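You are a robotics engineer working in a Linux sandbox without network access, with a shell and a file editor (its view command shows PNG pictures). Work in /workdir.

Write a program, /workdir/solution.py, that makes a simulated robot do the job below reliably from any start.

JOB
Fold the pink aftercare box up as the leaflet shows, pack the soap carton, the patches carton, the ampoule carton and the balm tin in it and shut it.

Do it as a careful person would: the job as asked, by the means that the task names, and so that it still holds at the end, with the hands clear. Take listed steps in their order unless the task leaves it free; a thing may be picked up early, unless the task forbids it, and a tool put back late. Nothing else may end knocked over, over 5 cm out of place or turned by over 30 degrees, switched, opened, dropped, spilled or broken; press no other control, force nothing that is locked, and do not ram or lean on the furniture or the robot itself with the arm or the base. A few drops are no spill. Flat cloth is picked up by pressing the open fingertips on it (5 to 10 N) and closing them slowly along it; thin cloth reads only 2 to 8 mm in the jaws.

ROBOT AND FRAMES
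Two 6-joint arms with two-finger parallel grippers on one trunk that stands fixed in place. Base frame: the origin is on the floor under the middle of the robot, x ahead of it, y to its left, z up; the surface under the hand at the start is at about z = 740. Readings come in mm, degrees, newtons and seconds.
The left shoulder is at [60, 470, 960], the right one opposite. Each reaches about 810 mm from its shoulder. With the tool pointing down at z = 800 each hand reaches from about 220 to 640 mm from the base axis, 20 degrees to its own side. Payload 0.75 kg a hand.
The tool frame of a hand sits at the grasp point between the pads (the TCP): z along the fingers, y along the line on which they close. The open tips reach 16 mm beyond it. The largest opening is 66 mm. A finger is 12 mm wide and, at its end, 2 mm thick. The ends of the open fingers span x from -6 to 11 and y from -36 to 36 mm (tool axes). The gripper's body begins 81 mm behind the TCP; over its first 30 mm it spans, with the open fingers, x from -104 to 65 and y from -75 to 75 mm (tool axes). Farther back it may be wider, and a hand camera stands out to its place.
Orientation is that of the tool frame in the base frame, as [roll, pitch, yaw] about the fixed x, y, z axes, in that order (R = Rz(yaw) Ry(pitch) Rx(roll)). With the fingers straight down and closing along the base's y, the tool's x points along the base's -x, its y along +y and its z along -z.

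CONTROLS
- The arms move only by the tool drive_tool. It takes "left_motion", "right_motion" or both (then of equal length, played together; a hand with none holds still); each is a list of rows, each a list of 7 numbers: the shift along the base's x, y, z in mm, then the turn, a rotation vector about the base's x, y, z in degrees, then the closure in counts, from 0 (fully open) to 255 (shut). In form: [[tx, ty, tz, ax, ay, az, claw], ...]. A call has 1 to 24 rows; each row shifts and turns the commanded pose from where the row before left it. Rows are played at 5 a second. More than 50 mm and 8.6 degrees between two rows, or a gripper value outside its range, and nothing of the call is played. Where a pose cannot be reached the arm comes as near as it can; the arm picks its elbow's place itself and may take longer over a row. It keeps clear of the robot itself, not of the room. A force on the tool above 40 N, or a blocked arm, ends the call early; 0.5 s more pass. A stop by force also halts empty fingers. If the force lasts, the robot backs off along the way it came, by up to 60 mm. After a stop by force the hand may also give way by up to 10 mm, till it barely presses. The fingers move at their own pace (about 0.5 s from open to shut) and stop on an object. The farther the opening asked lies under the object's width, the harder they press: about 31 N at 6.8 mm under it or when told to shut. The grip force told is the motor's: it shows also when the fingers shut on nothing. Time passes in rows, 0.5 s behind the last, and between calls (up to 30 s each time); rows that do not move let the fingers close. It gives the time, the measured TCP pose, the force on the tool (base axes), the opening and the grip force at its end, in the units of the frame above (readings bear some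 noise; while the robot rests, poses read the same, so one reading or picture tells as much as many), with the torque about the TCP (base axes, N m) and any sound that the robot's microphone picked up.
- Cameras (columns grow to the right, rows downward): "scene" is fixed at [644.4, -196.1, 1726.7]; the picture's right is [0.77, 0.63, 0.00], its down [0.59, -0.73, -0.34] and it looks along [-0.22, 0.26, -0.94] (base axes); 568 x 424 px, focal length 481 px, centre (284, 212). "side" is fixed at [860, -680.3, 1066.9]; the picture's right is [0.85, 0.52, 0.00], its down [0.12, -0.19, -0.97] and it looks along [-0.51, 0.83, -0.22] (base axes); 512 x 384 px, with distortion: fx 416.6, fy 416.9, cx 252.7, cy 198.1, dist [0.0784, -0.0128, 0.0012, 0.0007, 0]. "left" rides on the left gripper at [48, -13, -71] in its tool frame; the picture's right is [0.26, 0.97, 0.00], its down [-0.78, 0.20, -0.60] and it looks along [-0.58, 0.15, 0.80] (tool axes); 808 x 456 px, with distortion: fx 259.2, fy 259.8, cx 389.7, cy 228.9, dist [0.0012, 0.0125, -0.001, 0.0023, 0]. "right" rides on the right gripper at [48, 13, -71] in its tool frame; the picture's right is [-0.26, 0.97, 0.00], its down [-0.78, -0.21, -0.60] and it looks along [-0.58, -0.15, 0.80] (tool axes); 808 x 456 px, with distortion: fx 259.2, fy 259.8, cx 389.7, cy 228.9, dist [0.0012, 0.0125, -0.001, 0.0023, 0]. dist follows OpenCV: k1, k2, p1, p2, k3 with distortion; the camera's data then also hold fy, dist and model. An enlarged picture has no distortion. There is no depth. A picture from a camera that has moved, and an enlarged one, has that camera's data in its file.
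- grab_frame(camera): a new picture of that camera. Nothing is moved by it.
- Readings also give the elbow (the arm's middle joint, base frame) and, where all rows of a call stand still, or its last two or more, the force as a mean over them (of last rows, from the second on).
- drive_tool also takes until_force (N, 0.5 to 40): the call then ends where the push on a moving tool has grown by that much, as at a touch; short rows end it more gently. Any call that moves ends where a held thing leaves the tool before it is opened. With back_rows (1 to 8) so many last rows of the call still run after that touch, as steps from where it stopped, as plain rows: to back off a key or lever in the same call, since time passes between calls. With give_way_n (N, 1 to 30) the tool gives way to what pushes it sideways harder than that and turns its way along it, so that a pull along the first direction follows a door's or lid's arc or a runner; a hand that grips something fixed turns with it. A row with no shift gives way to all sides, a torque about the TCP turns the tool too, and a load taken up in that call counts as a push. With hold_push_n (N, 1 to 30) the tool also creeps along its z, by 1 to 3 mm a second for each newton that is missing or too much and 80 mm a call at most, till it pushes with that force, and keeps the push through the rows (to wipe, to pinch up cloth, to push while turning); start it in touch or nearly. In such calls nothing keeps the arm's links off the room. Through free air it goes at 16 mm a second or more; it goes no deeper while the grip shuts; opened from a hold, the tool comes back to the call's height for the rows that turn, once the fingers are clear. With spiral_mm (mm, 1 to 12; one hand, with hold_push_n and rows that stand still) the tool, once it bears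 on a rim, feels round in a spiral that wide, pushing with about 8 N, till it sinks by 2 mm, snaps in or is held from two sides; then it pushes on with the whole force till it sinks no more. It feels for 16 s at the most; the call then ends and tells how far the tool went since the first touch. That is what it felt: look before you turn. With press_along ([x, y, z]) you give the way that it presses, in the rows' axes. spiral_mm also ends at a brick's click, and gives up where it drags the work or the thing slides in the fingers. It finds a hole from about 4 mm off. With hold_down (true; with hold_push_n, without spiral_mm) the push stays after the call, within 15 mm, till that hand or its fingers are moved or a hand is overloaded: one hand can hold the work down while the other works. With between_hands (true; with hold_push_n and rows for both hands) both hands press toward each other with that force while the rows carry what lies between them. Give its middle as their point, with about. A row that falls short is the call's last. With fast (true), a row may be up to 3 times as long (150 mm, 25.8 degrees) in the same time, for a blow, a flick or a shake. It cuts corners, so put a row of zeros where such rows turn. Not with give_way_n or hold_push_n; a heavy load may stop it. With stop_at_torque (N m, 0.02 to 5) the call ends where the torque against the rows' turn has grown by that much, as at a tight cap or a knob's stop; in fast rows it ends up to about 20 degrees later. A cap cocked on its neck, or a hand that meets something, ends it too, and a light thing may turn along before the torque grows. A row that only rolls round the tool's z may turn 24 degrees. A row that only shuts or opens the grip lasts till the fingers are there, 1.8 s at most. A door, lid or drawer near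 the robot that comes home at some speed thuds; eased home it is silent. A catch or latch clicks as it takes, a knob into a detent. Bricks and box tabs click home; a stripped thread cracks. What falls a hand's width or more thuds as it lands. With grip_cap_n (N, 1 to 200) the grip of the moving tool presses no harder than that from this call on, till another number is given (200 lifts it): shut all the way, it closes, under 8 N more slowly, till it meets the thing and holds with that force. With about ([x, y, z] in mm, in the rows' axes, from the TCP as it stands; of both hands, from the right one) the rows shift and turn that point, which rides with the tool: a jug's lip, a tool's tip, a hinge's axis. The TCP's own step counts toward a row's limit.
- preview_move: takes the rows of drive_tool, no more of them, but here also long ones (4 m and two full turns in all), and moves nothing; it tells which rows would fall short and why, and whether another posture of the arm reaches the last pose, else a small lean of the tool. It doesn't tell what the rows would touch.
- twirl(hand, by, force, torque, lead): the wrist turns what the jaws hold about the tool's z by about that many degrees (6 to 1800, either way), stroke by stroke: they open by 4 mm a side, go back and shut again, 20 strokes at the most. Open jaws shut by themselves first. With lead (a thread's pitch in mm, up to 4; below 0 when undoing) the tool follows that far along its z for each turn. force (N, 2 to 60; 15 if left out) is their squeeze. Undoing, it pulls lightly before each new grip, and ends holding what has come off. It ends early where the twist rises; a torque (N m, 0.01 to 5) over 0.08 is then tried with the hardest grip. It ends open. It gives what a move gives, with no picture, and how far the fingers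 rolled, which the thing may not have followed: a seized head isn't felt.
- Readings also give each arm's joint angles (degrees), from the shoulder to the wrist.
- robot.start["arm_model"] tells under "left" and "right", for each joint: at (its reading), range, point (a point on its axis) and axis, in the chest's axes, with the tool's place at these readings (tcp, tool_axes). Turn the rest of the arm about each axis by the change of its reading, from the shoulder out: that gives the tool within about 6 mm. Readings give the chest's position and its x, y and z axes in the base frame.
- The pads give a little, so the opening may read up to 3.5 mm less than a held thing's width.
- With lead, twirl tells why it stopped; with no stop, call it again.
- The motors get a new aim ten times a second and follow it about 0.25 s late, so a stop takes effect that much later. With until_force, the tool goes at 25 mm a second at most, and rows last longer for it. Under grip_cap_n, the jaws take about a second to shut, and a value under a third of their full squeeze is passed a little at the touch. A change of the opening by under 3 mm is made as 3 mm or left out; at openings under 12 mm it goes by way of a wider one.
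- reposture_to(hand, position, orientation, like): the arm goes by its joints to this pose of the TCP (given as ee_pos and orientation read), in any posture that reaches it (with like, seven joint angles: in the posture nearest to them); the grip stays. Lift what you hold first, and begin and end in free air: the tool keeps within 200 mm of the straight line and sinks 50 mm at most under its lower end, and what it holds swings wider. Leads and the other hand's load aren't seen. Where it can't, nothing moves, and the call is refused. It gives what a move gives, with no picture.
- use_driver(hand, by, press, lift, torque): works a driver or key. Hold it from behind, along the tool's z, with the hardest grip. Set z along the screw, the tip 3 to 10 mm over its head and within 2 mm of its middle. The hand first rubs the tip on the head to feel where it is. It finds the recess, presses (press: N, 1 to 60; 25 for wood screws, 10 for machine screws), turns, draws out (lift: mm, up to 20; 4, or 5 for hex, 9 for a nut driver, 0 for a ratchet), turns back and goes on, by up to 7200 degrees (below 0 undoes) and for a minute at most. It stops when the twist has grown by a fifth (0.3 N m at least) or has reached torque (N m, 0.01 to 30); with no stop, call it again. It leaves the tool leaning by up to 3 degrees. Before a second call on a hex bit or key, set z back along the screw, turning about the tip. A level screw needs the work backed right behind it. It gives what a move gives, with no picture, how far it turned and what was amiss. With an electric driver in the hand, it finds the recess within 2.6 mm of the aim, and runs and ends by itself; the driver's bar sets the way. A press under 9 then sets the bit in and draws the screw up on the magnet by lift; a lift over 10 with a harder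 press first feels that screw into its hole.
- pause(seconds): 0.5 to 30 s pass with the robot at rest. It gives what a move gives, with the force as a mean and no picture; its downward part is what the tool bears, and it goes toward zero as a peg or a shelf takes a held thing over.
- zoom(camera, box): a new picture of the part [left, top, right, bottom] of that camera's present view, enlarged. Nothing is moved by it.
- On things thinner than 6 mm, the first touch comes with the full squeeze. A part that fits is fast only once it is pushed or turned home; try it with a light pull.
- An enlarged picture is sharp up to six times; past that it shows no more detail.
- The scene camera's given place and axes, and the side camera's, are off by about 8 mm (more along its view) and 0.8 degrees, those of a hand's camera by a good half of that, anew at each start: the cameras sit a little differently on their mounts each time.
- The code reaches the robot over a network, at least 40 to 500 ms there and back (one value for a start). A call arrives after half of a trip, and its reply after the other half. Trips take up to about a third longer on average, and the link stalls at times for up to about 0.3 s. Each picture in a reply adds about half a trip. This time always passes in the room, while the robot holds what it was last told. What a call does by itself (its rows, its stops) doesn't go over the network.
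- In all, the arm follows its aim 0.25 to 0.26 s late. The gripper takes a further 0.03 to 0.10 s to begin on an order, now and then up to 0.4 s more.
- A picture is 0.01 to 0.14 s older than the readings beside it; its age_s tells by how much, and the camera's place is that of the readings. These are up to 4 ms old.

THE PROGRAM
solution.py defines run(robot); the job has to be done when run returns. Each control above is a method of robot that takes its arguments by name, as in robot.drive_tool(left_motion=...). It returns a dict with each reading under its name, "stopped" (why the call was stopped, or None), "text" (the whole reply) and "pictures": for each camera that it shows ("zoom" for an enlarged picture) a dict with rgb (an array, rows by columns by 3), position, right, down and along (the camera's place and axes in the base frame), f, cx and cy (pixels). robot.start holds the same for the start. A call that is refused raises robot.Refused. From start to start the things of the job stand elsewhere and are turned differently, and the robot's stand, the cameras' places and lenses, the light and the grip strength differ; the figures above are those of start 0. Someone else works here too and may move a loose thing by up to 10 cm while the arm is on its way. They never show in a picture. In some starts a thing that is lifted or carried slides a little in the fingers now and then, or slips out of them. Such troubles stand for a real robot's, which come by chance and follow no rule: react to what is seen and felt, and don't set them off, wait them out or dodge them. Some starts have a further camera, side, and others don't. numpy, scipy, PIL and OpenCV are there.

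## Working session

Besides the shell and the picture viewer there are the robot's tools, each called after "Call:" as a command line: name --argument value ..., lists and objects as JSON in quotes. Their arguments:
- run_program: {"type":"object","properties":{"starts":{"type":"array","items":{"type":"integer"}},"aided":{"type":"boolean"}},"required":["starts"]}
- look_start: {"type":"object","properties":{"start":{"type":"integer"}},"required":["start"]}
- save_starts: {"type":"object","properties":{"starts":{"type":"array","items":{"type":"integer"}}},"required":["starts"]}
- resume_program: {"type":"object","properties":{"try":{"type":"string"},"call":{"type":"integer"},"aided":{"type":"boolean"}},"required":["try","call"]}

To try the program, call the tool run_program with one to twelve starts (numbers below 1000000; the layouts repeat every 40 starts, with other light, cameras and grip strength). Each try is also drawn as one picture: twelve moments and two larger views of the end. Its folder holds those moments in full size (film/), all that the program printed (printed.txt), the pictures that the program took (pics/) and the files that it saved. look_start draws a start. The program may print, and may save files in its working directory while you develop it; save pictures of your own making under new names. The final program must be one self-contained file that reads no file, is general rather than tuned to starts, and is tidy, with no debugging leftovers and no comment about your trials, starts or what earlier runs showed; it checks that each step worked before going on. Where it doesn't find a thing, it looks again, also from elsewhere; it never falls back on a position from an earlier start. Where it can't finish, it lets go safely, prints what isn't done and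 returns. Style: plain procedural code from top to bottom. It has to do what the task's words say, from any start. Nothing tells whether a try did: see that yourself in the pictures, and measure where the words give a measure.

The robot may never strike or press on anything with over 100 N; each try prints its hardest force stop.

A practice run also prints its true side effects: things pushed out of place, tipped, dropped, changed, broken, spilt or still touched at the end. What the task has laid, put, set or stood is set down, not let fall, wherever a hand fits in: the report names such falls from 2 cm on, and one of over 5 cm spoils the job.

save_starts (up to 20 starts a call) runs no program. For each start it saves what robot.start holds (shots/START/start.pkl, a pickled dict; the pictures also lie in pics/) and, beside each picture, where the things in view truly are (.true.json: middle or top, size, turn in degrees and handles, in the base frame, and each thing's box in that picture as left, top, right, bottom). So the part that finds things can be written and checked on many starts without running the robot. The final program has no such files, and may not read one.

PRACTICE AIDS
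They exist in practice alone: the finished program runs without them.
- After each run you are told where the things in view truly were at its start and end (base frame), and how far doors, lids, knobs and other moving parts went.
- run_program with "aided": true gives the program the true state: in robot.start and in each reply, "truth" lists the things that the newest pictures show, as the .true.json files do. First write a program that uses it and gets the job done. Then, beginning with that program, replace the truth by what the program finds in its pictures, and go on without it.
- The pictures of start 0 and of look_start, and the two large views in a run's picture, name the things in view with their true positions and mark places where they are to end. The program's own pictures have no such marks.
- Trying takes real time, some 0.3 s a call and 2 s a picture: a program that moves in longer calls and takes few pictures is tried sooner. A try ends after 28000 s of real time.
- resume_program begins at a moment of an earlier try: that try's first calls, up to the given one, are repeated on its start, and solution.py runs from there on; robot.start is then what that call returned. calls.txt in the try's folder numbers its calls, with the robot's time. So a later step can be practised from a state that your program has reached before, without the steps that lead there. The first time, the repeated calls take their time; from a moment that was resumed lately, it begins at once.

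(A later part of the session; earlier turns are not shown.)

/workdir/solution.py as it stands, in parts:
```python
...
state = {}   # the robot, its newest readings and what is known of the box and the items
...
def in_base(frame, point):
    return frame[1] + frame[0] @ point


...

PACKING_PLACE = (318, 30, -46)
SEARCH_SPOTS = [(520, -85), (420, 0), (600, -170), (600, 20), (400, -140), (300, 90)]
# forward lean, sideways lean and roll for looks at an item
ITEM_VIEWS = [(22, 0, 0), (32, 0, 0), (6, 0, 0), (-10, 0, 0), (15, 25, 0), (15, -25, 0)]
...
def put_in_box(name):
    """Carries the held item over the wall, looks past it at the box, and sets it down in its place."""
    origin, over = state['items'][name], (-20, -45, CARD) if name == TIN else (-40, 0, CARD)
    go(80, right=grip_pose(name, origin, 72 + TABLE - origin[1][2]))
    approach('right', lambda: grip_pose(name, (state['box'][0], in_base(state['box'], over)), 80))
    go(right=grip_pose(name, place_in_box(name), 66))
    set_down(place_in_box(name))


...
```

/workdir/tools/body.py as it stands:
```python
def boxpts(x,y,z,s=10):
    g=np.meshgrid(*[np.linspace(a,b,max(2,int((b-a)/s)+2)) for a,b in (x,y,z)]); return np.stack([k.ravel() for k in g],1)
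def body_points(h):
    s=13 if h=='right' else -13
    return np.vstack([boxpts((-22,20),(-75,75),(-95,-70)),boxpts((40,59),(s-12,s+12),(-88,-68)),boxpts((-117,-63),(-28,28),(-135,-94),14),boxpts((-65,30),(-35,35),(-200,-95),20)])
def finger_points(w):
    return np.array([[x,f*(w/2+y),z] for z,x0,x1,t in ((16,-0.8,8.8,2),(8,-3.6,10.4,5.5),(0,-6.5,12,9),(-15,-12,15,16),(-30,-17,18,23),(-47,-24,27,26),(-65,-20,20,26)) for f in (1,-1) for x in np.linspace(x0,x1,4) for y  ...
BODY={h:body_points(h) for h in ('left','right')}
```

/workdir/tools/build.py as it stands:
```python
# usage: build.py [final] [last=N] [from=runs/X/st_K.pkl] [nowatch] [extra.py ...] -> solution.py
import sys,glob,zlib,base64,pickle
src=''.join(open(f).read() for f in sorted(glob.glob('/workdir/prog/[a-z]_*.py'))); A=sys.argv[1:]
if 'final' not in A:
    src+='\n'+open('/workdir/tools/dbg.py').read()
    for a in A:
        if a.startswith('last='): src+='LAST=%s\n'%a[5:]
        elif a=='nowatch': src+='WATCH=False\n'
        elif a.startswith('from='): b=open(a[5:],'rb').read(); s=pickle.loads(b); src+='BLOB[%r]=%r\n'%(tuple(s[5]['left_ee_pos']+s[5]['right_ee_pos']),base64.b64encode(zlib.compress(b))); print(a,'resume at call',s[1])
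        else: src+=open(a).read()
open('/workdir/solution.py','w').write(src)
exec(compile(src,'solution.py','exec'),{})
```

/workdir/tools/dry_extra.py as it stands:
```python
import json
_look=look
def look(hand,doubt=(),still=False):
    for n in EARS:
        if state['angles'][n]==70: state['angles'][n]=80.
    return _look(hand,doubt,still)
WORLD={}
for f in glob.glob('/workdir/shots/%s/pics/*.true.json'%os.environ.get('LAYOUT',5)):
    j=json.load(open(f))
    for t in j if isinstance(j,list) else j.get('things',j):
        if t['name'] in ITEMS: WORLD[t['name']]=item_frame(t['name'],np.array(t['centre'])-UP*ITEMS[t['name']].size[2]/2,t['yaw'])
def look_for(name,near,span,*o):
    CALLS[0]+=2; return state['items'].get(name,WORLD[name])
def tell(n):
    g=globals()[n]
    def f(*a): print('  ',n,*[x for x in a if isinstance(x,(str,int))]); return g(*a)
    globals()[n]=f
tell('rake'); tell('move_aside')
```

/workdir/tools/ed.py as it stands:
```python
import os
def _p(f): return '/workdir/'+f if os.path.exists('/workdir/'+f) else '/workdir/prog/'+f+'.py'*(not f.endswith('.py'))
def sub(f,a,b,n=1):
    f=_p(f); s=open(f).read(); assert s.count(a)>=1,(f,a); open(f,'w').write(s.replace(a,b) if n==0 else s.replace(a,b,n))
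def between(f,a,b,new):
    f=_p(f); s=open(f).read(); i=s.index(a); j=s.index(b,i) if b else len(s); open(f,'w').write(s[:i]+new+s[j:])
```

```bash
cd /workdir && cat > /tmp/e.py <<'EOF'
exec(open('/workdir/tools/ed.py').read())
sub('i_pack',"""PACKING_PLACE = (318, 30, -46)
""","""PACKING_PLACE = (318, 30, -46)
SUNKEN_LID = [{'back wall': wall, 'lid': 0} for wall in (32, 39)]   # the open lid sinks back with time
""")
sub('i_pack',"in_base(state['box'], over)), 80))","in_base(state['box'], over)), 80), SUNKEN_LID)")
EOF
python /tmp/e.py; python tools/build.py && LAYOUT=0 python tools/dry.py 2>&1 | tail -3; python tools/build.py final; cp solution.py keep/final100.py; rm -rf keep/prog100; cp -r prog keep/prog100; python -m pyflakes solution.py 2>&1 | head; grep -c "" solution.py; grep -n -i "truth\|pickle\|open(" solution.py
```

```text
pack the balm tin 1024 set_down<put_in_box<pack r plat=10
shut the lid 1088 swing_lid_over<shut_lid l body=1
calls 1088
python3.13: No module named pyflakes
2260
```

Call:
run_program --starts '[130,131,132,133,134,135,136,137,138,139,140,141]'

```text
start 130: the program ran to its end; ended at 2085 s after 917 calls; force stops 0; side effects: none; picture: runs/100_start130/film.png
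truly, at the start (base frame, mm): pink aftercare box middle [334.0, 114.0, 741.0], turned -63.0 degrees; soap carton middle [483.0, -84.0, 758.0], turned -49.0 degrees; pink aftercare box inside top [335.0, 114.0, 743.0], turned -63.0 degrees; patches carton middle [632.0, -88.0, 757.0], turned -49.0 degrees; ampoule carton middle [566.0, -12.0, 757.0], turned -49.0 degrees; balm tin middle [548.0, -160.0, 757.0], turned -49.0 degrees; pink aftercare box right front ear middle [302.0, -28.0, 741.0], turned to -0.0 degrees (shut 90.0, open 0.0); pink aftercare box right side middle [385.0, 14.0, 741.0], turned to -0.0 degrees (shut 90.0, open 0.0); pink aftercare box wall top middle [226.0, 59.0, 741.0], turned to -0.0 degrees (shut 90.0, open 0.0); pink aftercare box front wall middle [251.0, 72.0, 741.0], turned to -0.0 degrees (shut 90.0, open 0.0); pink aftercare box inner wall middle [200.0, 46.0, 741.0], turned to -0.0 degrees (shut 90.0, open 0.0); pink aftercare box right back ear middle [466.0, 56.0, 741.0], turned to 0.0 degrees (shut 90.0, open 0.0); aftercare board middle [557.0, -86.0, 744.0], turned -49.0 degrees; pink aftercare box left front ear middle [200.0, 171.0, 741.0], turned to -0.0 degrees (shut 90.0, open 0.0); pink aftercare box left side middle [283.0, 214.0, 741.0], turned to -0.0 degrees (shut 90.0, open 0.0); pink aftercare box back wall middle [416.0, 156.0, 741.0], turned to -0.0 degrees (shut 90.0, open 0.0)
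truly, at the end (base frame, mm): pink aftercare box middle [351.0, 50.0, 741.0], turned -43.0 degrees; soap carton middle [345.0, 94.0, 753.0], turned -43.0 degrees; pink aftercare box inside top [352.0, 51.0, 743.0], turned -43.0 degrees; patches carton middle [397.0, 45.0, 752.0], turned -44.0 degrees; ampoule carton middle [363.0, 9.0, 752.0], turned -42.0 degrees; balm tin middle [309.0, 54.0, 752.0], turned -35.0 degrees; pink aftercare box left back ear middle [351.0, 136.0, 767.0], turned to 89.4 degrees (shut 90.0, open 0.0); pink aftercare box left lid wing middle [294.0, 108.0, 773.0], turned to 92.1 degrees (shut 90.0, open 0.0); pink aftercare box left side middle [287.0, 109.0, 767.0], turned to 89.6 degrees (shut 90.0, open 0.0); pink aftercare box back wall middle [397.0, 100.0, 767.0], turned to 87.6 degrees (shut 90.0, open 0.0); pink aftercare box lid middle [356.0, 55.0, 792.0], turned to 93.1 degrees (shut 90.0, open 0.0); pink aftercare box right front ear middle [350.0, -36.0, 767.0], turned to 89.6 degrees (shut 90.0, open 0.0); pink aftercare box right back ear middle [437.0, 57.0, 767.0], turned to 89.4 degrees (shut 90.0, open 0.0); pink aftercare box left front ear middle [266.0, 42.0, 767.0], turned to 89.6 degrees (shut 90.0, open 0.0); pink aftercare box wall top middle [308.0, 3.0, 792.0], turned to 91.7 degrees (shut 90.0, open 0.0); pink aftercare box lid flap middle [313.0, 9.0, 770.0], turned to 86.6 degrees (shut 90.0, open 0.0)
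truly, parts that move: pink aftercare box right front ear turns from 90 (shut) to 0 (open) degrees: -0 at the start, -14.2 to 135.8 on the way, 89.6 at the end; pink aftercare box right side turns from 90 (shut) to 0 (open) degrees: -0 at the start, -0 to 141.4 on the way, 89.6 at the end; pink aftercare box wall top turns from 90 (shut) to 0 (open) degrees: -0 at the start, -2.4 to 93 on the way, 91.7 at the end; pink aftercare box front wall turns from 90 (shut) to 0 (open) degrees: -0 at the start, -0.9 to 90.5 on the way, 89.4 at the end; pink aftercare box inner wall turns from 90 (shut) to 0 (open) degrees: -0 at the start, -0.1 to 127.6 on the way, 87.5 at the end; pink aftercare box right back ear turns from 90 (shut) to 0 (open) degrees: 0 at the start, -14.1 to 147.2 on the way, 89.4 at the end; pink aftercare box left front ear turns from 90 (shut) to 0 (open) degrees: -0 at the start, -9.4 to 131.3 on the way, 89.6 at the end; pink aftercare box left side turns from 90 (shut) to 0 (open) degrees: -0 at the start, -0 to 139.1 on the way, 89.6 at the end

start 131: the program ran to its end; ended at 2880 s after 1392 calls; force stops 0; side effects: none; picture: runs/100_start131/film.png
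truly, at the start (base frame, mm): pink aftercare box middle [328.0, 122.0, 741.0], turned -19.0 degrees; soap carton middle [445.0, -97.0, 758.0], turned -42.0 degrees; pink aftercare box inside top [328.0, 124.0, 743.0], turned -19.0 degrees; patches carton middle [593.0, -82.0, 757.0], turned -42.0 degrees; ampoule carton middle [519.0, -15.0, 757.0], turned -42.0 degrees; balm tin middle [519.0, -164.0, 757.0], turned -42.0 degrees; pink aftercare box back wall middle [357.0, 210.0, 741.0], turned to -0.0 degrees (shut 90.0, open 0.0); pink aftercare box left side middle [222.0, 158.0, 741.0], turned to -0.0 degrees (shut 90.0, open 0.0); pink aftercare box front wall middle [298.0, 35.0, 741.0], turned to -0.0 degrees (shut 90.0, open 0.0); pink aftercare box left back ear middle [251.0, 245.0, 741.0], turned to 0.0 degrees (shut 90.0, open 0.0); pink aftercare box right side middle [434.0, 86.0, 741.0], turned to -0.0 degrees (shut 90.0, open 0.0); pink aftercare box right back ear middle [463.0, 173.0, 741.0], turned to 0.0 degrees (shut 90.0, open 0.0); pink aftercare box wall top middle [289.0, 8.0, 741.0], turned to -0.0 degrees (shut 90.0, open 0.0); pink aftercare box left front ear middle [192.0, 71.0, 741.0], turned to -0.0 degrees (shut 90.0, open 0.0); pink aftercare box lid middle [385.0, 292.0, 741.0], turned to -0.0 degrees (shut 90.0, open 0.0); pink aftercare box right front ear middle [404.0, -1.0, 741.0], turned to -0.0 degrees (shut 90.0, open 0.0)
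truly, at the end (base frame, mm): pink aftercare box middle [334.0, 37.0, 741.0], turned -47.0 degrees; soap carton middle [339.0, 91.0, 753.0], turned -47.0 degrees; pink aftercare box inside top [335.0, 38.0, 743.0], turned -47.0 degrees; patches carton middle [388.0, 36.0, 752.0], turned -47.0 degrees; ampoule carton middle [355.0, 5.0, 752.0], turned -43.0 degrees; balm tin middle [302.0, 55.0, 752.0], turned -33.0 degrees; pink aftercare box left lid wing middle [325.0, 142.0, 839.0], turned to 87.4 degrees (shut 90.0, open 0.0); pink aftercare box lid flap middle [372.0, 73.0, 915.0], turned to 33.6 degrees (shut 90.0, open 0.0); pink aftercare box lid middle [395.0, 94.0, 841.0], turned to 53.1 degrees (shut 90.0, open 0.0); pink aftercare box left back ear middle [342.0, 124.0, 767.0], turned to 86.5 degrees (shut 90.0, open 0.0); pink aftercare box left side middle [275.0, 101.0, 767.0], turned to 89.0 degrees (shut 90.0, open 0.0); pink aftercare box back wall middle [394.0, 93.0, 762.0], turned to 51.2 degrees (shut 90.0, open 0.0); pink aftercare box right lid wing middle [436.0, 21.0, 839.0], turned to 90.5 degrees (shut 90.0, open 0.0); pink aftercare box right front ear middle [326.0, -48.0, 768.0], turned to 89.6 degrees (shut 90.0, open 0.0); pink aftercare box left front ear middle [248.0, 37.0, 768.0], turned to 89.6 degrees (shut 90.0, open 0.0); pink aftercare box right back ear middle [421.0, 38.0, 767.0], turned to 86.5 degrees (shut 90.0, open 0.0)
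truly, parts that move: pink aftercare box back wall turns from 90 (shut) to 0 (open) degrees: -0 at the start, -3.4 to 90.5 on the way, 51.2 at the end; pink aftercare box left side turns from 90 (shut) to 0 (open) degrees: -0 at the start, -0 to 141 on the way, 89 at the end; pink aftercare box front wall turns from 90 (shut) to 0 (open) degrees: -0 at the start, -0.2 to 90.7 on the way, 89.6 at the end; pink aftercare box left back ear turns from 90 (shut) to 0 (open) degrees: 0 at the start, -12.6 to 145.6 on the way, 86.5 at the end; pink aftercare box right side turns from 90 (shut) to 0 (open) degrees: -0 at the start, -0 to 141 on the way, 89 at the end; pink aftercare box right back ear turns from 90 (shut) to 0 (open) degrees: 0 at the start, -13.4 to 146.9 on the way, 86.5 at the end; pink aftercare box wall top turns from 90 (shut) to 0 (open) degrees: -0 at the start, -0.5 to 87.9 on the way, 77.4 at the end; pink aftercare box left front ear turns from 90 (shut) to 0 (open) degrees: -0 at the start, -12.6 to 132.8 on the way, 89.6 at the end
Could not shut the lid: the box is not to be seen from near
Could not shut the lid: the box is not to be seen from near
Could not shut the lid: the box is not to be seen from near
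Could not shut the lid: the box is not to be seen from near
Could not shut the lid: the lid does not stay shut
Could not shut the lid: the lid does not stay shut
Not done: shut the lid

start 132: the program ran to its end; ended at 1744 s after 871 calls; force stops 0; side effects: none; picture: runs/100_start132/film.png
truly, at the start (base frame, mm): pink aftercare box middle [319.0, 168.0, 741.0], turned -21.0 degrees; soap carton middle [472.0, -82.0, 758.0], turned -58.0 degrees; pink aftercare box inside top [320.0, 170.0, 743.0], turned -21.0 degrees; patches carton middle [619.0, -107.0, 757.0], turned -58.0 degrees; ampoule carton middle [565.0, -23.0, 757.0], turned -58.0 degrees; balm tin middle [526.0, -166.0, 757.0], turned -58.0 degrees; pink aftercare box right side middle [424.0, 129.0, 741.0], turned to -0.0 degrees (shut 90.0, open 0.0); pink aftercare box back wall middle [352.0, 254.0, 741.0], turned to -0.0 degrees (shut 90.0, open 0.0); pink aftercare box right back ear middle [456.0, 214.0, 741.0], turned to 0.0 degrees (shut 90.0, open 0.0); pink aftercare box front wall middle [287.0, 82.0, 741.0], turned to -0.0 degrees (shut 90.0, open 0.0); pink aftercare box right front ear middle [391.0, 42.0, 741.0], turned to -0.0 degrees (shut 90.0, open 0.0); pink aftercare box wall top middle [276.0, 55.0, 741.0], turned to -0.0 degrees (shut 90.0, open 0.0); pink aftercare box left side middle [214.0, 207.0, 741.0], turned to -0.0 degrees (shut 90.0, open 0.0); pink aftercare box lid middle [382.0, 336.0, 741.0], turned to -0.0 degrees (shut 90.0, open 0.0); pink aftercare box right lid wing middle [478.0, 303.0, 741.0], turned to 0.0 degrees (shut 90.0, open 0.0); pink aftercare box left back ear middle [246.0, 293.0, 741.0], turned to 0.0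 degrees (shut 90.0, open 0.0)
truly, at the end (base frame, mm): pink aftercare box middle [339.0, 54.0, 741.0], turned -41.0 degrees; soap carton middle [335.0, 97.0, 753.0], turned -42.0 degrees; pink aftercare box inside top [340.0, 55.0, 743.0], turned -41.0 degrees; patches carton middle [389.0, 60.0, 752.0], turned -41.0 degrees; ampoule carton middle [355.0, 16.0, 752.0], turned -40.0 degrees; balm tin middle [296.0, 56.0, 752.0], turned -43.0 degrees; pink aftercare box left back ear middle [337.0, 140.0, 767.0], turned to 89.4 degrees (shut 90.0, open 0.0); pink aftercare box left lid wing middle [281.0, 110.0, 773.0], turned to 91.2 degrees (shut 90.0, open 0.0); pink aftercare box left side middle [274.0, 110.0, 767.0], turned to 89.6 degrees (shut 90.0, open 0.0); pink aftercare box back wall middle [384.0, 105.0, 767.0], turned to 87.5 degrees (shut 90.0, open 0.0); pink aftercare box lid middle [344.0, 59.0, 792.0], turned to 92.9 degrees (shut 90.0, open 0.0); pink aftercare box right back ear middle [425.0, 63.0, 767.0], turned to 89.4 degrees (shut 90.0, open 0.0); pink aftercare box right front ear middle [341.0, -32.0, 767.0], turned to 89.6 degrees (shut 90.0, open 0.0); pink aftercare box left front ear middle [254.0, 43.0, 767.0], turned to 89.6 degrees (shut 90.0, open 0.0); pink aftercare box wall top middle [298.0, 6.0, 792.0], turned to 92.1 degrees (shut 90.0, open 0.0); pink aftercare box lid flap middle [303.0, 12.0, 770.0], turned to 86.8 degrees (shut 90.0, open 0.0)
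truly, parts that move: pink aftercare box right side turns from 90 (shut) to 0 (open) degrees: -0 at the start, -0 to 141.1 on the way, 89.6 at the end; pink aftercare box back wall turns from 90 (shut) to 0 (open) degrees: -0 at the start, -2.9 to 90.5 on the way, 87.5 at the end; pink aftercare box right back ear turns from 90 (shut) to 0 (open) degrees: 0 at the start, -13.5 to 143 on the way, 89.4 at the end; pink aftercare box front wall turns from 90 (shut) to 0 (open) degrees: -0 at the start, -0.1 to 90.5 on the way, 89.4 at the end; pink aftercare box right front ear turns from 90 (shut) to 0 (open) degrees: -0 at the start, -13.6 to 131.6 on the way, 89.6 at the end; pink aftercare box wall top turns from 90 (shut) to 0 (open) degrees: -0 at the start, -0.3 to 93.4 on the way, 92.1 at the end; pink aftercare box left side turns from 90 (shut) to 0 (open) degrees: -0 at the start, -0 to 139.4 on the way, 89.6 at the end; pink aftercare box lid turns from 90 (shut) to 0 (open) degrees: -0 at the start, -0.6 to 93 on the way, 92.9 at the end

start 133: the program ran to its end; ended at 1841 s after 859 calls; force stops 0; side effects: none; picture: runs/100_start133/film.png
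truly, at the start (base frame, mm): pink aftercare box middle [356.0, 116.0, 741.0], turned -48.0 degrees; soap carton middle [468.0, -81.0, 758.0], turned -48.0 degrees; pink aftercare box inside top [358.0, 117.0, 743.0], turned -48.0 degrees; patches carton middle [616.0, -83.0, 757.0], turned -48.0 degrees; ampoule carton middle [550.0, -8.0, 757.0], turned -48.0 degrees; balm tin middle [534.0, -156.0, 757.0], turned -48.0 degrees; pink aftercare box right front ear middle [362.0, -29.0, 741.0], turned to -0.0 degrees (shut 90.0, open 0.0); pink aftercare box left side middle [281.0, 199.0, 741.0], turned to -0.0 degrees (shut 90.0, open 0.0); pink aftercare box front wall middle [288.0, 54.0, 741.0], turned to -0.0 degrees (shut 90.0, open 0.0); aftercare board middle [542.0, -82.0, 744.0], turned -48.0 degrees; pink aftercare box left front ear middle [213.0, 137.0, 741.0], turned to -0.0 degrees (shut 90.0, open 0.0); pink aftercare box back wall middle [425.0, 177.0, 741.0], turned to -0.0 degrees (shut 90.0, open 0.0); pink aftercare box wall top middle [266.0, 35.0, 741.0], turned to -0.0 degrees (shut 90.0, open 0.0); pink aftercare box left back ear middle [350.0, 260.0, 741.0], turned to 0.0 degrees (shut 90.0, open 0.0); pink aftercare box inner wall middle [245.0, 16.0, 741.0], turned to -0.0 degrees (shut 90.0, open 0.0); pink aftercare box right side middle [431.0, 32.0, 741.0], turned to -0.0 degrees (shut 90.0, open 0.0)
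truly, at the end (base frame, mm): pink aftercare box middle [340.0, 56.0, 741.0], turned -42.0 degrees; soap carton middle [335.0, 101.0, 753.0], turned -42.0 degrees; pink aftercare box inside top [341.0, 58.0, 743.0], turned -42.0 degrees; patches carton middle [392.0, 54.0, 752.0], turned -42.0 degrees; ampoule carton middle [356.0, 17.0, 752.0], turned -42.0 degrees; balm tin middle [298.0, 63.0, 752.0], turned -50.0 degrees; pink aftercare box left back ear middle [340.0, 143.0, 767.0], turned to 89.5 degrees (shut 90.0, open 0.0); pink aftercare box left lid wing middle [282.0, 115.0, 773.0], turned to 90.7 degrees (shut 90.0, open 0.0); pink aftercare box left side middle [276.0, 115.0, 767.0], turned to 89.7 degrees (shut 90.0, open 0.0); pink aftercare box back wall middle [386.0, 107.0, 767.0], turned to 87.6 degrees (shut 90.0, open 0.0); pink aftercare box lid middle [345.0, 62.0, 792.0], turned to 93.1 degrees (shut 90.0, open 0.0); pink aftercare box right back ear middle [426.0, 65.0, 767.0], turned to 89.5 degrees (shut 90.0, open 0.0); pink aftercare box left front ear middle [255.0, 48.0, 767.0], turned to 89.6 degrees (shut 90.0, open 0.0); pink aftercare box right front ear middle [340.0, -29.0, 767.0], turned to 89.6 degrees (shut 90.0, open 0.0); pink aftercare box wall top middle [298.0, 9.0, 792.0], turned to 92.9 degrees (shut 90.0, open 0.0); pink aftercare box lid flap middle [303.0, 16.0, 770.0], turned to 86.6 degrees (shut 90.0, open 0.0)
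truly, parts that move: pink aftercare box right front ear turns from 90 (shut) to 0 (open) degrees: -0 at the start, -16.2 to 133.1 on the way, 89.6 at the end; pink aftercare box left side turns from 90 (shut) to 0 (open) degrees: -0 at the start, -0 to 137.7 on the way, 89.7 at the end; pink aftercare box front wall turns from 90 (shut) to 0 (open) degrees: -0 at the start, -0.1 to 91.8 on the way, 89.5 at the end; pink aftercare box left front ear turns from 90 (shut) to 0 (open) degrees: -0 at the start, -6.4 to 132.6 on the way, 89.6 at the end; pink aftercare box back wall turns from 90 (shut) to 0 (open) degrees: -0 at the start, -2.9 to 90.5 on the way, 87.6 at the end; pink aftercare box wall top turns from 90 (shut) to 0 (open) degrees: -0 at the start, -0.2 to 94.1 on the way, 92.9 at the end; pink aftercare box left back ear turns from 90 (shut) to 0 (open) degrees: 0 at the start, -6.4 to 146.2 on the way, 89.5 at the end; pink aftercare box inner wall turns from 90 (shut) to 0 (open) degrees: -0 at the start, -0.1 to 120.8 on the way, 86.3 at the end

start 134: the program ran to its end; ended at 2228 s after 1014 calls; force stops 1, the hardest at 40 N; side effects: none; picture: runs/100_start134/film.png
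truly, at the start (base frame, mm): pink aftercare box middle [320.0, 116.0, 741.0], turned -22.0 degrees; soap carton middle [475.0, -48.0, 758.0], turned -54.0 degrees; pink aftercare box inside top [320.0, 117.0, 743.0], turned -22.0 degrees; patches carton middle [622.0, -64.0, 757.0], turned -54.0 degrees; ampoule carton middle [563.0, 17.0, 757.0], turned -54.0 degrees; balm tin middle [534.0, -129.0, 757.0], turned -54.0 degrees; pink aftercare box inner wall middle [264.0, -23.0, 741.0], turned to -0.0 degrees (shut 90.0, open 0.0); pink aftercare box right front ear middle [389.0, -12.0, 741.0], turned to -0.0 degrees (shut 90.0, open 0.0); pink aftercare box wall top middle [274.0, 3.0, 741.0], turned to -0.0 degrees (shut 90.0, open 0.0); pink aftercare box front wall middle [285.0, 30.0, 741.0], turned to -0.0 degrees (shut 90.0, open 0.0); pink aftercare box left side middle [216.0, 158.0, 741.0], turned to -0.0 degrees (shut 90.0, open 0.0); pink aftercare box right side middle [424.0, 74.0, 741.0], turned to -0.0 degrees (shut 90.0, open 0.0); pink aftercare box left front ear middle [181.0, 72.0, 741.0], turned to -0.0 degrees (shut 90.0, open 0.0); aftercare board middle [549.0, -56.0, 744.0], turned -54.0 degrees; pink aftercare box back wall middle [354.0, 201.0, 741.0], turned to -0.0 degrees (shut 90.0, open 0.0); pink aftercare box left back ear middle [250.0, 243.0, 741.0], turned to 0.0 degrees (shut 90.0, open 0.0)
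truly, at the end (base frame, mm): pink aftercare box middle [344.0, 49.0, 741.0], turned -42.0 degrees; soap carton middle [338.0, 96.0, 753.0], turned -43.0 degrees; pink aftercare box inside top [346.0, 51.0, 743.0], turned -42.0 degrees; patches carton middle [394.0, 47.0, 752.0], turned -41.0 degrees; ampoule carton middle [359.0, 9.0, 752.0], turned -42.0 degrees; balm tin middle [298.0, 50.0, 752.0], turned -88.0 degrees; pink aftercare box left back ear middle [344.0, 136.0, 767.0], turned to 89.4 degrees (shut 90.0, open 0.0); pink aftercare box left lid wing middle [286.0, 108.0, 773.0], turned to 87.9 degrees (shut 90.0, open 0.0); pink aftercare box left side middle [280.0, 108.0, 767.0], turned to 89.6 degrees (shut 90.0, open 0.0); pink aftercare box back wall middle [390.0, 100.0, 767.0], turned to 87.5 degrees (shut 90.0, open 0.0); pink aftercare box lid middle [349.0, 55.0, 792.0], turned to 93.0 degrees (shut 90.0, open 0.0); pink aftercare box right back ear middle [430.0, 57.0, 767.0], turned to 89.4 degrees (shut 90.0, open 0.0); pink aftercare box right front ear middle [344.0, -36.0, 767.0], turned to 89.6 degrees (shut 90.0, open 0.0); pink aftercare box left front ear middle [259.0, 41.0, 767.0], turned to 89.6 degrees (shut 90.0, open 0.0); pink aftercare box wall top middle [302.0, 2.0, 792.0], turned to 92.7 degrees (shut 90.0, open 0.0); pink aftercare box lid flap middle [307.0, 8.0, 770.0], turned to 85.7 degrees (shut 90.0, open 0.0)
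truly, parts that move: pink aftercare box inner wall turns from 90 (shut) to 0 (open) degrees: -0 at the start, -0 to 122 on the way, 87.4 at the end; pink aftercare box right front ear turns from 90 (shut) to 0 (open) degrees: -0 at the start, -11.9 to 134.6 on the way, 89.6 at the end; pink aftercare box wall top turns from 90 (shut) to 0 (open) degrees: -0 at the start, -0.1 to 93.1 on the way, 92.7 at the end; pink aftercare box front wall turns from 90 (shut) to 0 (open) degrees: -0 at the start, -0.2 to 91.2 on the way, 89.5 at the end; pink aftercare box left side turns from 90 (shut) to 0 (open) degrees: -0 at the start, -0 to 138 on the way, 89.6 at the end; pink aftercare box right side turns from 90 (shut) to 0 (open) degrees: -0 at the start, -0 to 140.3 on the way, 89.6 at the end; pink aftercare box left front ear turns from 90 (shut) to 0 (open) degrees: -0 at the start, -7.2 to 132.9 on the way, 89.6 at the end; pink aftercare box back wall turns from 90 (shut) to 0 (open) degrees: -0 at the start, -2.3 to 90.5 on the way, 87.5 at the end
Could not fold the left side up: stopped in row 10 (left hand): the force on the tool passed its limit at 40 N (the readings are from after the stop); the commanded pose is now the measured one
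Trying again: the patches carton has slipped out of the fingers

start 135: the program ran to its end; ended at 1879 s after 894 calls; force stops 0; side effects: none; picture: runs/100_start135/film.png
truly, at the start (base frame, mm): pink aftercare box middle [341.0, 141.0, 741.0], turned -80.0 degrees; soap carton middle [468.0, -56.0, 758.0], turned -66.0 degrees; pink aftercare box inside top [342.0, 141.0, 743.0], turned -80.0 degrees; patches carton middle [609.0, -102.0, 757.0], turned -66.0 degrees; ampoule carton middle [568.0, -10.0, 757.0], turned -66.0 degrees; balm tin middle [509.0, -147.0, 757.0], turned -66.0 degrees; pink aftercare box back wall middle [432.0, 157.0, 741.0], turned to -0.0 degrees (shut 90.0, open 0.0); pink aftercare box left side middle [322.0, 252.0, 741.0], turned to -0.0 degrees (shut 90.0, open 0.0); pink aftercare box left back ear middle [412.0, 267.0, 741.0], turned to 0.0 degrees (shut 90.0, open 0.0); pink aftercare box front wall middle [250.0, 125.0, 741.0], turned to -0.0 degrees (shut 90.0, open 0.0); pink aftercare box lid middle [517.0, 171.0, 741.0], turned to -0.0 degrees (shut 90.0, open 0.0); pink aftercare box right side middle [360.0, 30.0, 741.0], turned to -0.0 degrees (shut 90.0, open 0.0); pink aftercare box right back ear middle [450.0, 46.0, 741.0], turned to 0.0 degrees (shut 90.0, open 0.0); pink aftercare box left lid wing middle [503.0, 271.0, 741.0], turned to 0.0 degrees (shut 90.0, open 0.0); pink aftercare box left front ear middle [231.0, 236.0, 741.0], turned to -0.0 degrees (shut 90.0, open 0.0); pink aftercare box wall top middle [221.0, 120.0, 741.0], turned to -0.0 degrees (shut 90.0, open 0.0)
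truly, at the end (base frame, mm): pink aftercare box middle [346.0, 52.0, 741.0], turned -42.0 degrees; soap carton middle [342.0, 95.0, 753.0], turned -43.0 degrees; pink aftercare box inside top [347.0, 53.0, 743.0], turned -42.0 degrees; patches carton middle [397.0, 45.0, 752.0], turned -44.0 degrees; ampoule carton middle [358.0, 12.0, 752.0], turned -42.0 degrees; balm tin middle [304.0, 60.0, 752.0], turned -53.0 degrees; pink aftercare box left back ear middle [346.0, 138.0, 767.0], turned to 89.4 degrees (shut 90.0, open 0.0); pink aftercare box left lid wing middle [288.0, 111.0, 773.0], turned to 89.3 degrees (shut 90.0, open 0.0); pink aftercare box left side middle [282.0, 111.0, 767.0], turned to 89.6 degrees (shut 90.0, open 0.0); pink aftercare box back wall middle [391.0, 102.0, 767.0], turned to 87.5 degrees (shut 90.0, open 0.0); pink aftercare box lid middle [351.0, 57.0, 792.0], turned to 93.0 degrees (shut 90.0, open 0.0); pink aftercare box right front ear middle [345.0, -33.0, 767.0], turned to 89.6 degrees (shut 90.0, open 0.0); pink aftercare box right back ear middle [432.0, 60.0, 767.0], turned to 89.4 degrees (shut 90.0, open 0.0); pink aftercare box left front ear middle [261.0, 44.0, 767.0], turned to 89.6 degrees (shut 90.0, open 0.0); pink aftercare box wall top middle [303.0, 5.0, 792.0], turned to 91.7 degrees (shut 90.0, open 0.0); pink aftercare box lid flap middle [309.0, 11.0, 770.0], turned to 86.7 degrees (shut 90.0, open 0.0)
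truly, parts that move: pink aftercare box back wall turns from 90 (shut) to 0 (open) degrees: -0 at the start, -2.9 to 90.5 on the way, 87.5 at the end; pink aftercare box left side turns from 90 (shut) to 0 (open) degrees: -0 at the start, -0 to 138.5 on the way, 89.6 at the end; pink aftercare box left back ear turns from 90 (shut) to 0 (open) degrees: 0 at the start, -8.1 to 146.7 on the way, 89.4 at the end; pink aftercare box front wall turns from 90 (shut) to 0 (open) degrees: -0 at the start, -0.1 to 91.2 on the way, 89.4 at the end; pink aftercare box lid turns from 90 (shut) to 0 (open) degrees: -0 at the start, -0.8 to 93.1 on the way, 93 at the end; pink aftercare box right side turns from 90 (shut) to 0 (open) degrees: -0 at the start, -0 to 139.7 on the way, 89.6 at the end; pink aftercare box right back ear turns from 90 (shut) to 0 (open) degrees: 0 at the start, -10.7 to 145.2 on the way, 89.4 at the end; pink aftercare box left lid wing turns from 90 (shut) to 0 (open) degrees: 0 at the start, 0 to 150.4 on the way, 89.3 at the end

start 136: the program ran to its end; ended at 1891 s after 863 calls; force stops 0; side effects: none; picture: runs/100_start136/film.png
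truly, at the start (base frame, mm): pink aftercare box middle [357.0, 135.0, 741.0], turned -55.0 degrees; soap carton middle [478.0, -84.0, 758.0], turned -40.0 degrees; pink aftercare box inside top [359.0, 136.0, 743.0], turned -55.0 degrees; patches carton middle [625.0, -65.0, 757.0], turned -40.0 degrees; ampoule carton middle [549.0, 0.0, 757.0], turned -40.0 degrees; balm tin middle [554.0, -149.0, 757.0], turned -40.0 degrees; pink aftercare box left side middle [293.0, 227.0, 741.0], turned to -0.0 degrees (shut 90.0, open 0.0); pink aftercare box left front ear middle [217.0, 173.0, 741.0], turned to -0.0 degrees (shut 90.0, open 0.0); pink aftercare box front wall middle [282.0, 82.0, 741.0], turned to -0.0 degrees (shut 90.0, open 0.0); pink aftercare box right front ear middle [347.0, -10.0, 741.0], turned to -0.0 degrees (shut 90.0, open 0.0); pink aftercare box left back ear middle [368.0, 280.0, 741.0], turned to 0.0 degrees (shut 90.0, open 0.0); pink aftercare box wall top middle [258.0, 65.0, 741.0], turned to -0.0 degrees (shut 90.0, open 0.0); pink aftercare box back wall middle [433.0, 188.0, 741.0], turned to -0.0 degrees (shut 90.0, open 0.0); pink aftercare box inner wall middle [235.0, 49.0, 741.0], turned to -0.0 degrees (shut 90.0, open 0.0); pink aftercare box right side middle [422.0, 44.0, 741.0], turned to -0.0 degrees (shut 90.0, open 0.0); pink aftercare box left lid wing middle [448.0, 323.0, 741.0], turned to 0.0 degrees (shut 90.0, open 0.0)
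truly, at the end (base frame, mm): pink aftercare box middle [350.0, 56.0, 741.0], turned -42.0 degrees; soap carton middle [344.0, 101.0, 753.0], turned -42.0 degrees; pink aftercare box inside top [351.0, 58.0, 743.0], turned -42.0 degrees; patches carton middle [398.0, 52.0, 752.0], turned -43.0 degrees; ampoule carton middle [365.0, 15.0, 752.0], turned -42.0 degrees; balm tin middle [310.0, 61.0, 752.0], turned -18.0 degrees; pink aftercare box left back ear middle [349.0, 142.0, 767.0], turned to 89.5 degrees (shut 90.0, open 0.0); pink aftercare box left lid wing middle [292.0, 115.0, 771.0], turned to 88.0 degrees (shut 90.0, open 0.0); pink aftercare box left side middle [286.0, 114.0, 767.0], turned to 89.7 degrees (shut 90.0, open 0.0); pink aftercare box back wall middle [395.0, 107.0, 767.0], turned to 87.6 degrees (shut 90.0, open 0.0); pink aftercare box lid middle [355.0, 62.0, 790.0], turned to 94.3 degrees (shut 90.0, open 0.0); pink aftercare box right back ear middle [436.0, 65.0, 767.0], turned to 89.5 degrees (shut 90.0, open 0.0); pink aftercare box left front ear middle [265.0, 47.0, 767.0], turned to 89.6 degrees (shut 90.0, open 0.0); pink aftercare box right front ear middle [350.0, -29.0, 767.0], turned to 89.6 degrees (shut 90.0, open 0.0); pink aftercare box wall top middle [307.0, 9.0, 792.0], turned to 94.1 degrees (shut 90.0, open 0.0); pink aftercare box lid flap middle [313.0, 15.0, 767.0], turned to 84.0 degrees (shut 90.0, open 0.0)
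truly, parts that move: pink aftercare box left side turns from 90 (shut) to 0 (open) degrees: -0 at the start, -0 to 140.9 on the way, 89.7 at the end; pink aftercare box left front ear turns from 90 (shut) to 0 (open) degrees: -0 at the start, -13.2 to 132.8 on the way, 89.6 at the end; pink aftercare box front wall turns from 90 (shut) to 0 (open) degrees: -0 at the start, -0.3 to 90.7 on the way, 89.5 at the end; pink aftercare box right front ear turns from 90 (shut) to 0 (open) degrees: -0 at the start, -14.6 to 135.5 on the way, 89.6 at the end; pink aftercare box left back ear turns from 90 (shut) to 0 (open) degrees: 0 at the start, -13.2 to 146.6 on the way, 89.5 at the end; pink aftercare box wall top turns from 90 (shut) to 0 (open) degrees: -0 at the start, -0.8 to 94.1 on the way, 94.1 at the end; pink aftercare box back wall turns from 90 (shut) to 0 (open) degrees: -0 at the start, -3.4 to 90.5 on the way, 87.6 at the end; pink aftercare box inner wall turns from 90 (shut) to 0 (open) degrees: -0 at the start, -0.1 to 120.1 on the way, 86.4 at the end

start 137: the program ran to its end; ended at 2249 s after 999 calls; force stops 0; side effects: none; picture: runs/100_start137/film.png
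truly, at the start (base frame, mm): pink aftercare box middle [360.0, 121.0, 741.0], turned -67.0 degrees; soap carton middle [450.0, -100.0, 758.0], turned -43.0 degrees; pink aftercare box inside top [362.0, 122.0, 743.0], turned -67.0 degrees; patches carton middle [598.0, -88.0, 757.0], turned -43.0 degrees; ampoule carton middle [525.0, -19.0, 757.0], turned -43.0 degrees; balm tin middle [523.0, -168.0, 757.0], turned -43.0 degrees; pink aftercare box back wall middle [445.0, 157.0, 741.0], turned to -0.0 degrees (shut 90.0, open 0.0); pink aftercare box left side middle [317.0, 224.0, 741.0], turned to -0.0 degrees (shut 90.0, open 0.0); pink aftercare box right side middle [403.0, 18.0, 741.0], turned to -0.0 degrees (shut 90.0, open 0.0); pink aftercare box left back ear middle [401.0, 260.0, 741.0], turned to 0.0 degrees (shut 90.0, open 0.0); pink aftercare box right back ear middle [488.0, 53.0, 741.0], turned to 0.0 degrees (shut 90.0, open 0.0); pink aftercare box front wall middle [275.0, 85.0, 741.0], turned to -0.0 degrees (shut 90.0, open 0.0); pink aftercare box lid middle [525.0, 190.0, 741.0], turned to -0.0 degrees (shut 90.0, open 0.0); pink aftercare box wall top middle [248.0, 74.0, 741.0], turned to -0.0 degrees (shut 90.0, open 0.0); pink aftercare box left front ear middle [231.0, 189.0, 741.0], turned to -0.0 degrees (shut 90.0, open 0.0); pink aftercare box right front ear middle [318.0, -18.0, 741.0], turned to -0.0 degrees (shut 90.0, open 0.0)
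truly, at the end (base frame, mm): pink aftercare box middle [351.0, 60.0, 741.0], turned -42.0 degrees; soap carton middle [349.0, 103.0, 753.0], turned -42.0 degrees; pink aftercare box inside top [352.0, 61.0, 743.0], turned -42.0 degrees; patches carton middle [400.0, 55.0, 752.0], turned -43.0 degrees; ampoule carton middle [366.0, 18.0, 752.0], turned -41.0 degrees; balm tin middle [309.0, 65.0, 752.0], turned -33.0 degrees; pink aftercare box left back ear middle [350.0, 146.0, 767.0], turned to 89.4 degrees (shut 90.0, open 0.0); pink aftercare box left lid wing middle [292.0, 118.0, 773.0], turned to 88.0 degrees (shut 90.0, open 0.0); pink aftercare box left side middle [286.0, 117.0, 767.0], turned to 89.6 degrees (shut 90.0, open 0.0); pink aftercare box back wall middle [396.0, 110.0, 767.0], turned to 87.5 degrees (shut 90.0, open 0.0); pink aftercare box lid middle [356.0, 65.0, 792.0], turned to 93.0 degrees (shut 90.0, open 0.0); pink aftercare box right back ear middle [437.0, 69.0, 767.0], turned to 89.4 degrees (shut 90.0, open 0.0); pink aftercare box right front ear middle [352.0, -26.0, 767.0], turned to 89.6 degrees (shut 90.0, open 0.0); pink aftercare box left front ear middle [266.0, 50.0, 767.0], turned to 89.6 degrees (shut 90.0, open 0.0); pink aftercare box wall top middle [309.0, 12.0, 792.0], turned to 91.9 degrees (shut 90.0, open 0.0); pink aftercare box lid flap middle [315.0, 18.0, 770.0], turned to 86.7 degrees (shut 90.0, open 0.0)
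truly, parts that move: pink aftercare box back wall turns from 90 (shut) to 0 (open) degrees: -0 at the start, -1.7 to 90.5 on the way, 87.5 at the end; pink aftercare box left side turns from 90 (shut) to 0 (open) degrees: -0 at the start, -0 to 139.9 on the way, 89.6 at the end; pink aftercare box right side turns from 90 (shut) to 0 (open) degrees: -0 at the start, -0 to 140.5 on the way, 89.6 at the end; pink aftercare box left back ear turns from 90 (shut) to 0 (open) degrees: 0 at the start, -11.1 to 146.7 on the way, 89.4 at the end; pink aftercare box right back ear turns from 90 (shut) to 0 (open) degrees: 0 at the start, -12.3 to 146.1 on the way, 89.4 at the end; pink aftercare box front wall turns from 90 (shut) to 0 (open) degrees: -0 at the start, -0.3 to 91.9 on the way, 89.4 at the end; pink aftercare box lid turns from 90 (shut) to 0 (open) degrees: -0 at the start, -0.8 to 93.5 on the way, 93 at the end; pink aftercare box wall top turns from 90 (shut) to 0 (open) degrees: -0 at the start, -5.9 to 93.2 on the way, 91.9 at the end
Could not roll the front wall in: the far finger has caught on the edge of the inner wall
Could not roll the front wall in: the far finger has caught on the edge of the inner wall
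Could not roll the front wall in: the far finger has caught on the edge of the inner wall

start 138: the program ran to its end; ended at 1896 s after 846 calls; force stops 0; side effects: none; picture: runs/100_start138/film.png
truly, at the start (base frame, mm): pink aftercare box middle [315.0, 150.0, 741.0], turned -64.0 degrees; soap carton middle [452.0, -86.0, 758.0], turned -45.0 degrees; pink aftercare box inside top [317.0, 150.0, 743.0], turned -64.0 degrees; patches carton middle [601.0, -78.0, 757.0], turned -45.0 degrees; ampoule carton middle [530.0, -8.0, 757.0], turned -45.0 degrees; balm tin middle [523.0, -156.0, 757.0], turned -45.0 degrees; pink aftercare box right front ear middle [281.0, 8.0, 741.0], turned to -0.0 degrees (shut 90.0, open 0.0); pink aftercare box right side middle [364.0, 49.0, 741.0], turned to -0.0 degrees (shut 90.0, open 0.0); pink aftercare box back wall middle [398.0, 190.0, 741.0], turned to -0.0 degrees (shut 90.0, open 0.0); pink aftercare box front wall middle [232.0, 109.0, 741.0], turned to -0.0 degrees (shut 90.0, open 0.0); pink aftercare box wall top middle [206.0, 97.0, 741.0], turned to -0.0 degrees (shut 90.0, open 0.0); pink aftercare box left side middle [266.0, 251.0, 741.0], turned to -0.0 degrees (shut 90.0, open 0.0); pink aftercare box right back ear middle [447.0, 89.0, 741.0], turned to 0.0 degrees (shut 90.0, open 0.0); aftercare board middle [526.0, -82.0, 744.0], turned -45.0 degrees; pink aftercare box inner wall middle [181.0, 84.0, 741.0], turned to -0.0 degrees (shut 90.0, open 0.0); pink aftercare box left back ear middle [349.0, 290.0, 741.0], turned to 0.0 degrees (shut 90.0, open 0.0)
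truly, at the end (base frame, mm): pink aftercare box middle [346.0, 58.0, 741.0], turned -41.0 degrees; soap carton middle [339.0, 105.0, 753.0], turned -42.0 degrees; pink aftercare box inside top [347.0, 59.0, 743.0], turned -41.0 degrees; patches carton middle [396.0, 56.0, 752.0], turned -41.0 degrees; ampoule carton middle [362.0, 17.0, 752.0], turned -41.0 degrees; balm tin middle [303.0, 63.0, 752.0], turned -32.0 degrees; pink aftercare box left back ear middle [344.0, 144.0, 767.0], turned to 89.4 degrees (shut 90.0, open 0.0); pink aftercare box left lid wing middle [287.0, 115.0, 773.0], turned to 90.1 degrees (shut 90.0, open 0.0); pink aftercare box left side middle [281.0, 115.0, 767.0], turned to 89.7 degrees (shut 90.0, open 0.0); pink aftercare box back wall middle [391.0, 108.0, 767.0], turned to 87.6 degrees (shut 90.0, open 0.0); pink aftercare box lid middle [351.0, 63.0, 792.0], turned to 93.3 degrees (shut 90.0, open 0.0); pink aftercare box right back ear middle [431.0, 67.0, 767.0], turned to 89.4 degrees (shut 90.0, open 0.0); pink aftercare box left front ear middle [261.0, 48.0, 767.0], turned to 89.6 degrees (shut 90.0, open 0.0); pink aftercare box right front ear middle [347.0, -28.0, 767.0], turned to 89.6 degrees (shut 90.0, open 0.0); pink aftercare box wall top middle [304.0, 10.0, 792.0], turned to 93.6 degrees (shut 90.0, open 0.0); pink aftercare box lid flap middle [309.0, 16.0, 770.0], turned to 85.4 degrees (shut 90.0, open 0.0)
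truly, parts that move: pink aftercare box right front ear turns from 90 (shut) to 0 (open) degrees: -0 at the start, -16.4 to 135.7 on the way, 89.6 at the end; pink aftercare box right side turns from 90 (shut) to 0 (open) degrees: -0 at the start, -0 to 142.1 on the way, 89.7 at the end; pink aftercare box back wall turns from 90 (shut) to 0 (open) degrees: -0 at the start, -3.3 to 90.5 on the way, 87.6 at the end; pink aftercare box front wall turns from 90 (shut) to 0 (open) degrees: -0 at the start, -0.1 to 90.6 on the way, 89.5 at the end; pink aftercare box wall top turns from 90 (shut) to 0 (open) degrees: -0 at the start, -0 to 93.9 on the way, 93.6 at the end; pink aftercare box left side turns from 90 (shut) to 0 (open) degrees: -0 at the start, -0 to 141.6 on the way, 89.7 at the end; pink aftercare box right back ear turns from 90 (shut) to 0 (open) degrees: 0 at the start, -16.4 to 144.1 on the way, 89.4 at the end; pink aftercare box inner wall turns from 90 (shut) to 0 (open) degrees: -0 at the start, -0.1 to 121.2 on the way, 86.6 at the end

start 139: the program ran to its end; ended at 1708 s after 827 calls; force stops 0; side effects: none; picture: runs/100_start139/film.png
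truly, at the start (base frame, mm): pink aftercare box middle [367.0, 133.0, 741.0], turned -46.0 degrees; soap carton middle [457.0, -101.0, 758.0], turned -43.0 degrees; pink aftercare box inside top [368.0, 134.0, 743.0], turned -46.0 degrees; patches carton middle [605.0, -89.0, 757.0], turned -43.0 degrees; ampoule carton middle [533.0, -20.0, 757.0], turned -43.0 degrees; balm tin middle [530.0, -169.0, 757.0], turned -43.0 degrees; pink aftercare box back wall middle [434.0, 196.0, 741.0], turned to -0.0 degrees (shut 90.0, open 0.0); pink aftercare box left side middle [290.0, 214.0, 741.0], turned to -0.0 degrees (shut 90.0, open 0.0); pink aftercare box left back ear middle [357.0, 277.0, 741.0], turned to 0.0 degrees (shut 90.0, open 0.0); pink aftercare box lid middle [497.0, 256.0, 741.0], turned to -0.0 degrees (shut 90.0, open 0.0); pink aftercare box front wall middle [300.0, 69.0, 741.0], turned to -0.0 degrees (shut 90.0, open 0.0); pink aftercare box left lid wing middle [430.0, 332.0, 741.0], turned to 0.0 degrees (shut 90.0, open 0.0); pink aftercare box right side middle [444.0, 52.0, 741.0], turned to -0.0 degrees (shut 90.0, open 0.0); pink aftercare box right back ear middle [511.0, 115.0, 741.0], turned to 0.0 degrees (shut 90.0, open 0.0); pink aftercare box left front ear middle [223.0, 150.0, 741.0], turned to -0.0 degrees (shut 90.0, open 0.0); pink aftercare box wall top middle [279.0, 49.0, 741.0], turned to -0.0 degrees (shut 90.0, open 0.0)
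truly, at the end (base frame, mm): pink aftercare box middle [343.0, 48.0, 741.0], turned -42.0 degrees; soap carton middle [338.0, 93.0, 753.0], turned -42.0 degrees; pink aftercare box inside top [344.0, 49.0, 743.0], turned -42.0 degrees; patches carton middle [399.0, 46.0, 752.0], turned -43.0 degrees; ampoule carton middle [362.0, 12.0, 752.0], turned -41.0 degrees; balm tin middle [303.0, 54.0, 752.0], turned -30.0 degrees; pink aftercare box left back ear middle [342.0, 134.0, 767.0], turned to 89.4 degrees (shut 90.0, open 0.0); pink aftercare box left lid wing middle [285.0, 106.0, 773.0], turned to 88.5 degrees (shut 90.0, open 0.0); pink aftercare box left side middle [279.0, 106.0, 767.0], turned to 89.6 degrees (shut 90.0, open 0.0); pink aftercare box back wall middle [388.0, 98.0, 767.0], turned to 87.5 degrees (shut 90.0, open 0.0); pink aftercare box lid middle [348.0, 53.0, 792.0], turned to 93.0 degrees (shut 90.0, open 0.0); pink aftercare box right front ear middle [343.0, -38.0, 767.0], turned to 89.6 degrees (shut 90.0, open 0.0); pink aftercare box right back ear middle [428.0, 56.0, 767.0], turned to 89.4 degrees (shut 90.0, open 0.0); pink aftercare box left front ear middle [258.0, 39.0, 767.0], turned to 89.6 degrees (shut 90.0, open 0.0); pink aftercare box wall top middle [300.0, 1.0, 792.0], turned to 92.1 degrees (shut 90.0, open 0.0); pink aftercare box lid flap middle [306.0, 7.0, 770.0], turned to 86.7 degrees (shut 90.0, open 0.0)
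truly, parts that move: pink aftercare box back wall turns from 90 (shut) to 0 (open) degrees: -0 at the start, -3.2 to 90.5 on the way, 87.5 at the end; pink aftercare box left side turns from 90 (shut) to 0 (open) degrees: -0 at the start, -0 to 139.9 on the way, 89.6 at the end; pink aftercare box left back ear turns from 90 (shut) to 0 (open) degrees: 0 at the start, -11 to 144.9 on the way, 89.4 at the end; pink aftercare box lid turns from 90 (shut) to 0 (open) degrees: -0 at the start, -0.6 to 93.4 on the way, 93 at the end; pink aftercare box front wall turns from 90 (shut) to 0 (open) degrees: -0 at the start, -0.1 to 90.9 on the way, 89.4 at the end; pink aftercare box left lid wing turns from 90 (shut) to 0 (open) degrees: 0 at the start, 0 to 149.3 on the way, 88.5 at the end; pink aftercare box right side turns from 90 (shut) to 0 (open) degrees: -0 at the start, -0 to 134.9 on the way, 89.7 at the end; pink aftercare box right back ear turns from 90 (shut) to 0 (open) degrees: 0 at the start, -2.6 to 146 on the way, 89.4 at the end

start 140: the program ran to its end; ended at 1712 s after 842 calls; force stops 1, the hardest at 41 N; side effects: none; picture: runs/100_start140/film.png
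truly, at the start (base frame, mm): pink aftercare box middle [322.0, 142.0, 741.0], turned -19.0 degrees; soap carton middle [475.0, -45.0, 758.0], turned -53.0 degrees; pink aftercare box inside top [322.0, 143.0, 743.0], turned -19.0 degrees; patches carton middle [623.0, -60.0, 757.0], turned -53.0 degrees; ampoule carton middle [563.0, 20.0, 757.0], turned -53.0 degrees; balm tin middle [534.0, -126.0, 757.0], turned -53.0 degrees; pink aftercare box inner wall middle [273.0, 0.0, 741.0], turned to 0.0 degrees (shut 90.0, open 0.0); pink aftercare box right front ear middle [397.0, 18.0, 741.0], turned to -0.0 degrees (shut 90.0, open 0.0); pink aftercare box wall top middle [282.0, 27.0, 741.0], turned to -0.0 degrees (shut 90.0, open 0.0); pink aftercare box front wall middle [292.0, 55.0, 741.0], turned to -0.0 degrees (shut 90.0, open 0.0); pink aftercare box left front ear middle [186.0, 91.0, 741.0], turned to -0.0 degrees (shut 90.0, open 0.0); pink aftercare box left side middle [216.0, 179.0, 741.0], turned to -0.0 degrees (shut 90.0, open 0.0); aftercare board middle [549.0, -53.0, 744.0], turned -53.0 degrees; pink aftercare box right side middle [428.0, 105.0, 741.0], turned to -0.0 degrees (shut 90.0, open 0.0); pink aftercare box back wall middle [352.0, 229.0, 741.0], turned to -0.0 degrees (shut 90.0, open 0.0); pink aftercare box left back ear middle [246.0, 265.0, 741.0], turned to 0.0 degrees (shut 90.0, open 0.0)
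truly, at the end (base frame, mm): pink aftercare box middle [340.0, 55.0, 741.0], turned -43.0 degrees; soap carton middle [334.0, 100.0, 753.0], turned -43.0 degrees; pink aftercare box inside top [341.0, 57.0, 743.0], turned -43.0 degrees; patches carton middle [386.0, 52.0, 752.0], turned -43.0 degrees; ampoule carton middle [352.0, 16.0, 752.0], turned -42.0 degrees; balm tin middle [298.0, 62.0, 752.0], turned -42.0 degrees; pink aftercare box left back ear middle [340.0, 141.0, 767.0], turned to 89.4 degrees (shut 90.0, open 0.0); pink aftercare box left lid wing middle [282.0, 114.0, 773.0], turned to 89.1 degrees (shut 90.0, open 0.0); pink aftercare box left side middle [276.0, 114.0, 767.0], turned to 89.6 degrees (shut 90.0, open 0.0); pink aftercare box back wall middle [386.0, 105.0, 767.0], turned to 87.5 degrees (shut 90.0, open 0.0); pink aftercare box lid middle [345.0, 61.0, 792.0], turned to 93.0 degrees (shut 90.0, open 0.0); pink aftercare box right back ear middle [426.0, 63.0, 767.0], turned to 89.4 degrees (shut 90.0, open 0.0); pink aftercare box left front ear middle [255.0, 48.0, 767.0], turned to 89.6 degrees (shut 90.0, open 0.0); pink aftercare box right front ear middle [339.0, -30.0, 767.0], turned to 89.6 degrees (shut 90.0, open 0.0); pink aftercare box wall top middle [297.0, 9.0, 792.0], turned to 92.1 degrees (shut 90.0, open 0.0); pink aftercare box lid flap middle [302.0, 15.0, 770.0], turned to 86.1 degrees (shut 90.0, open 0.0)
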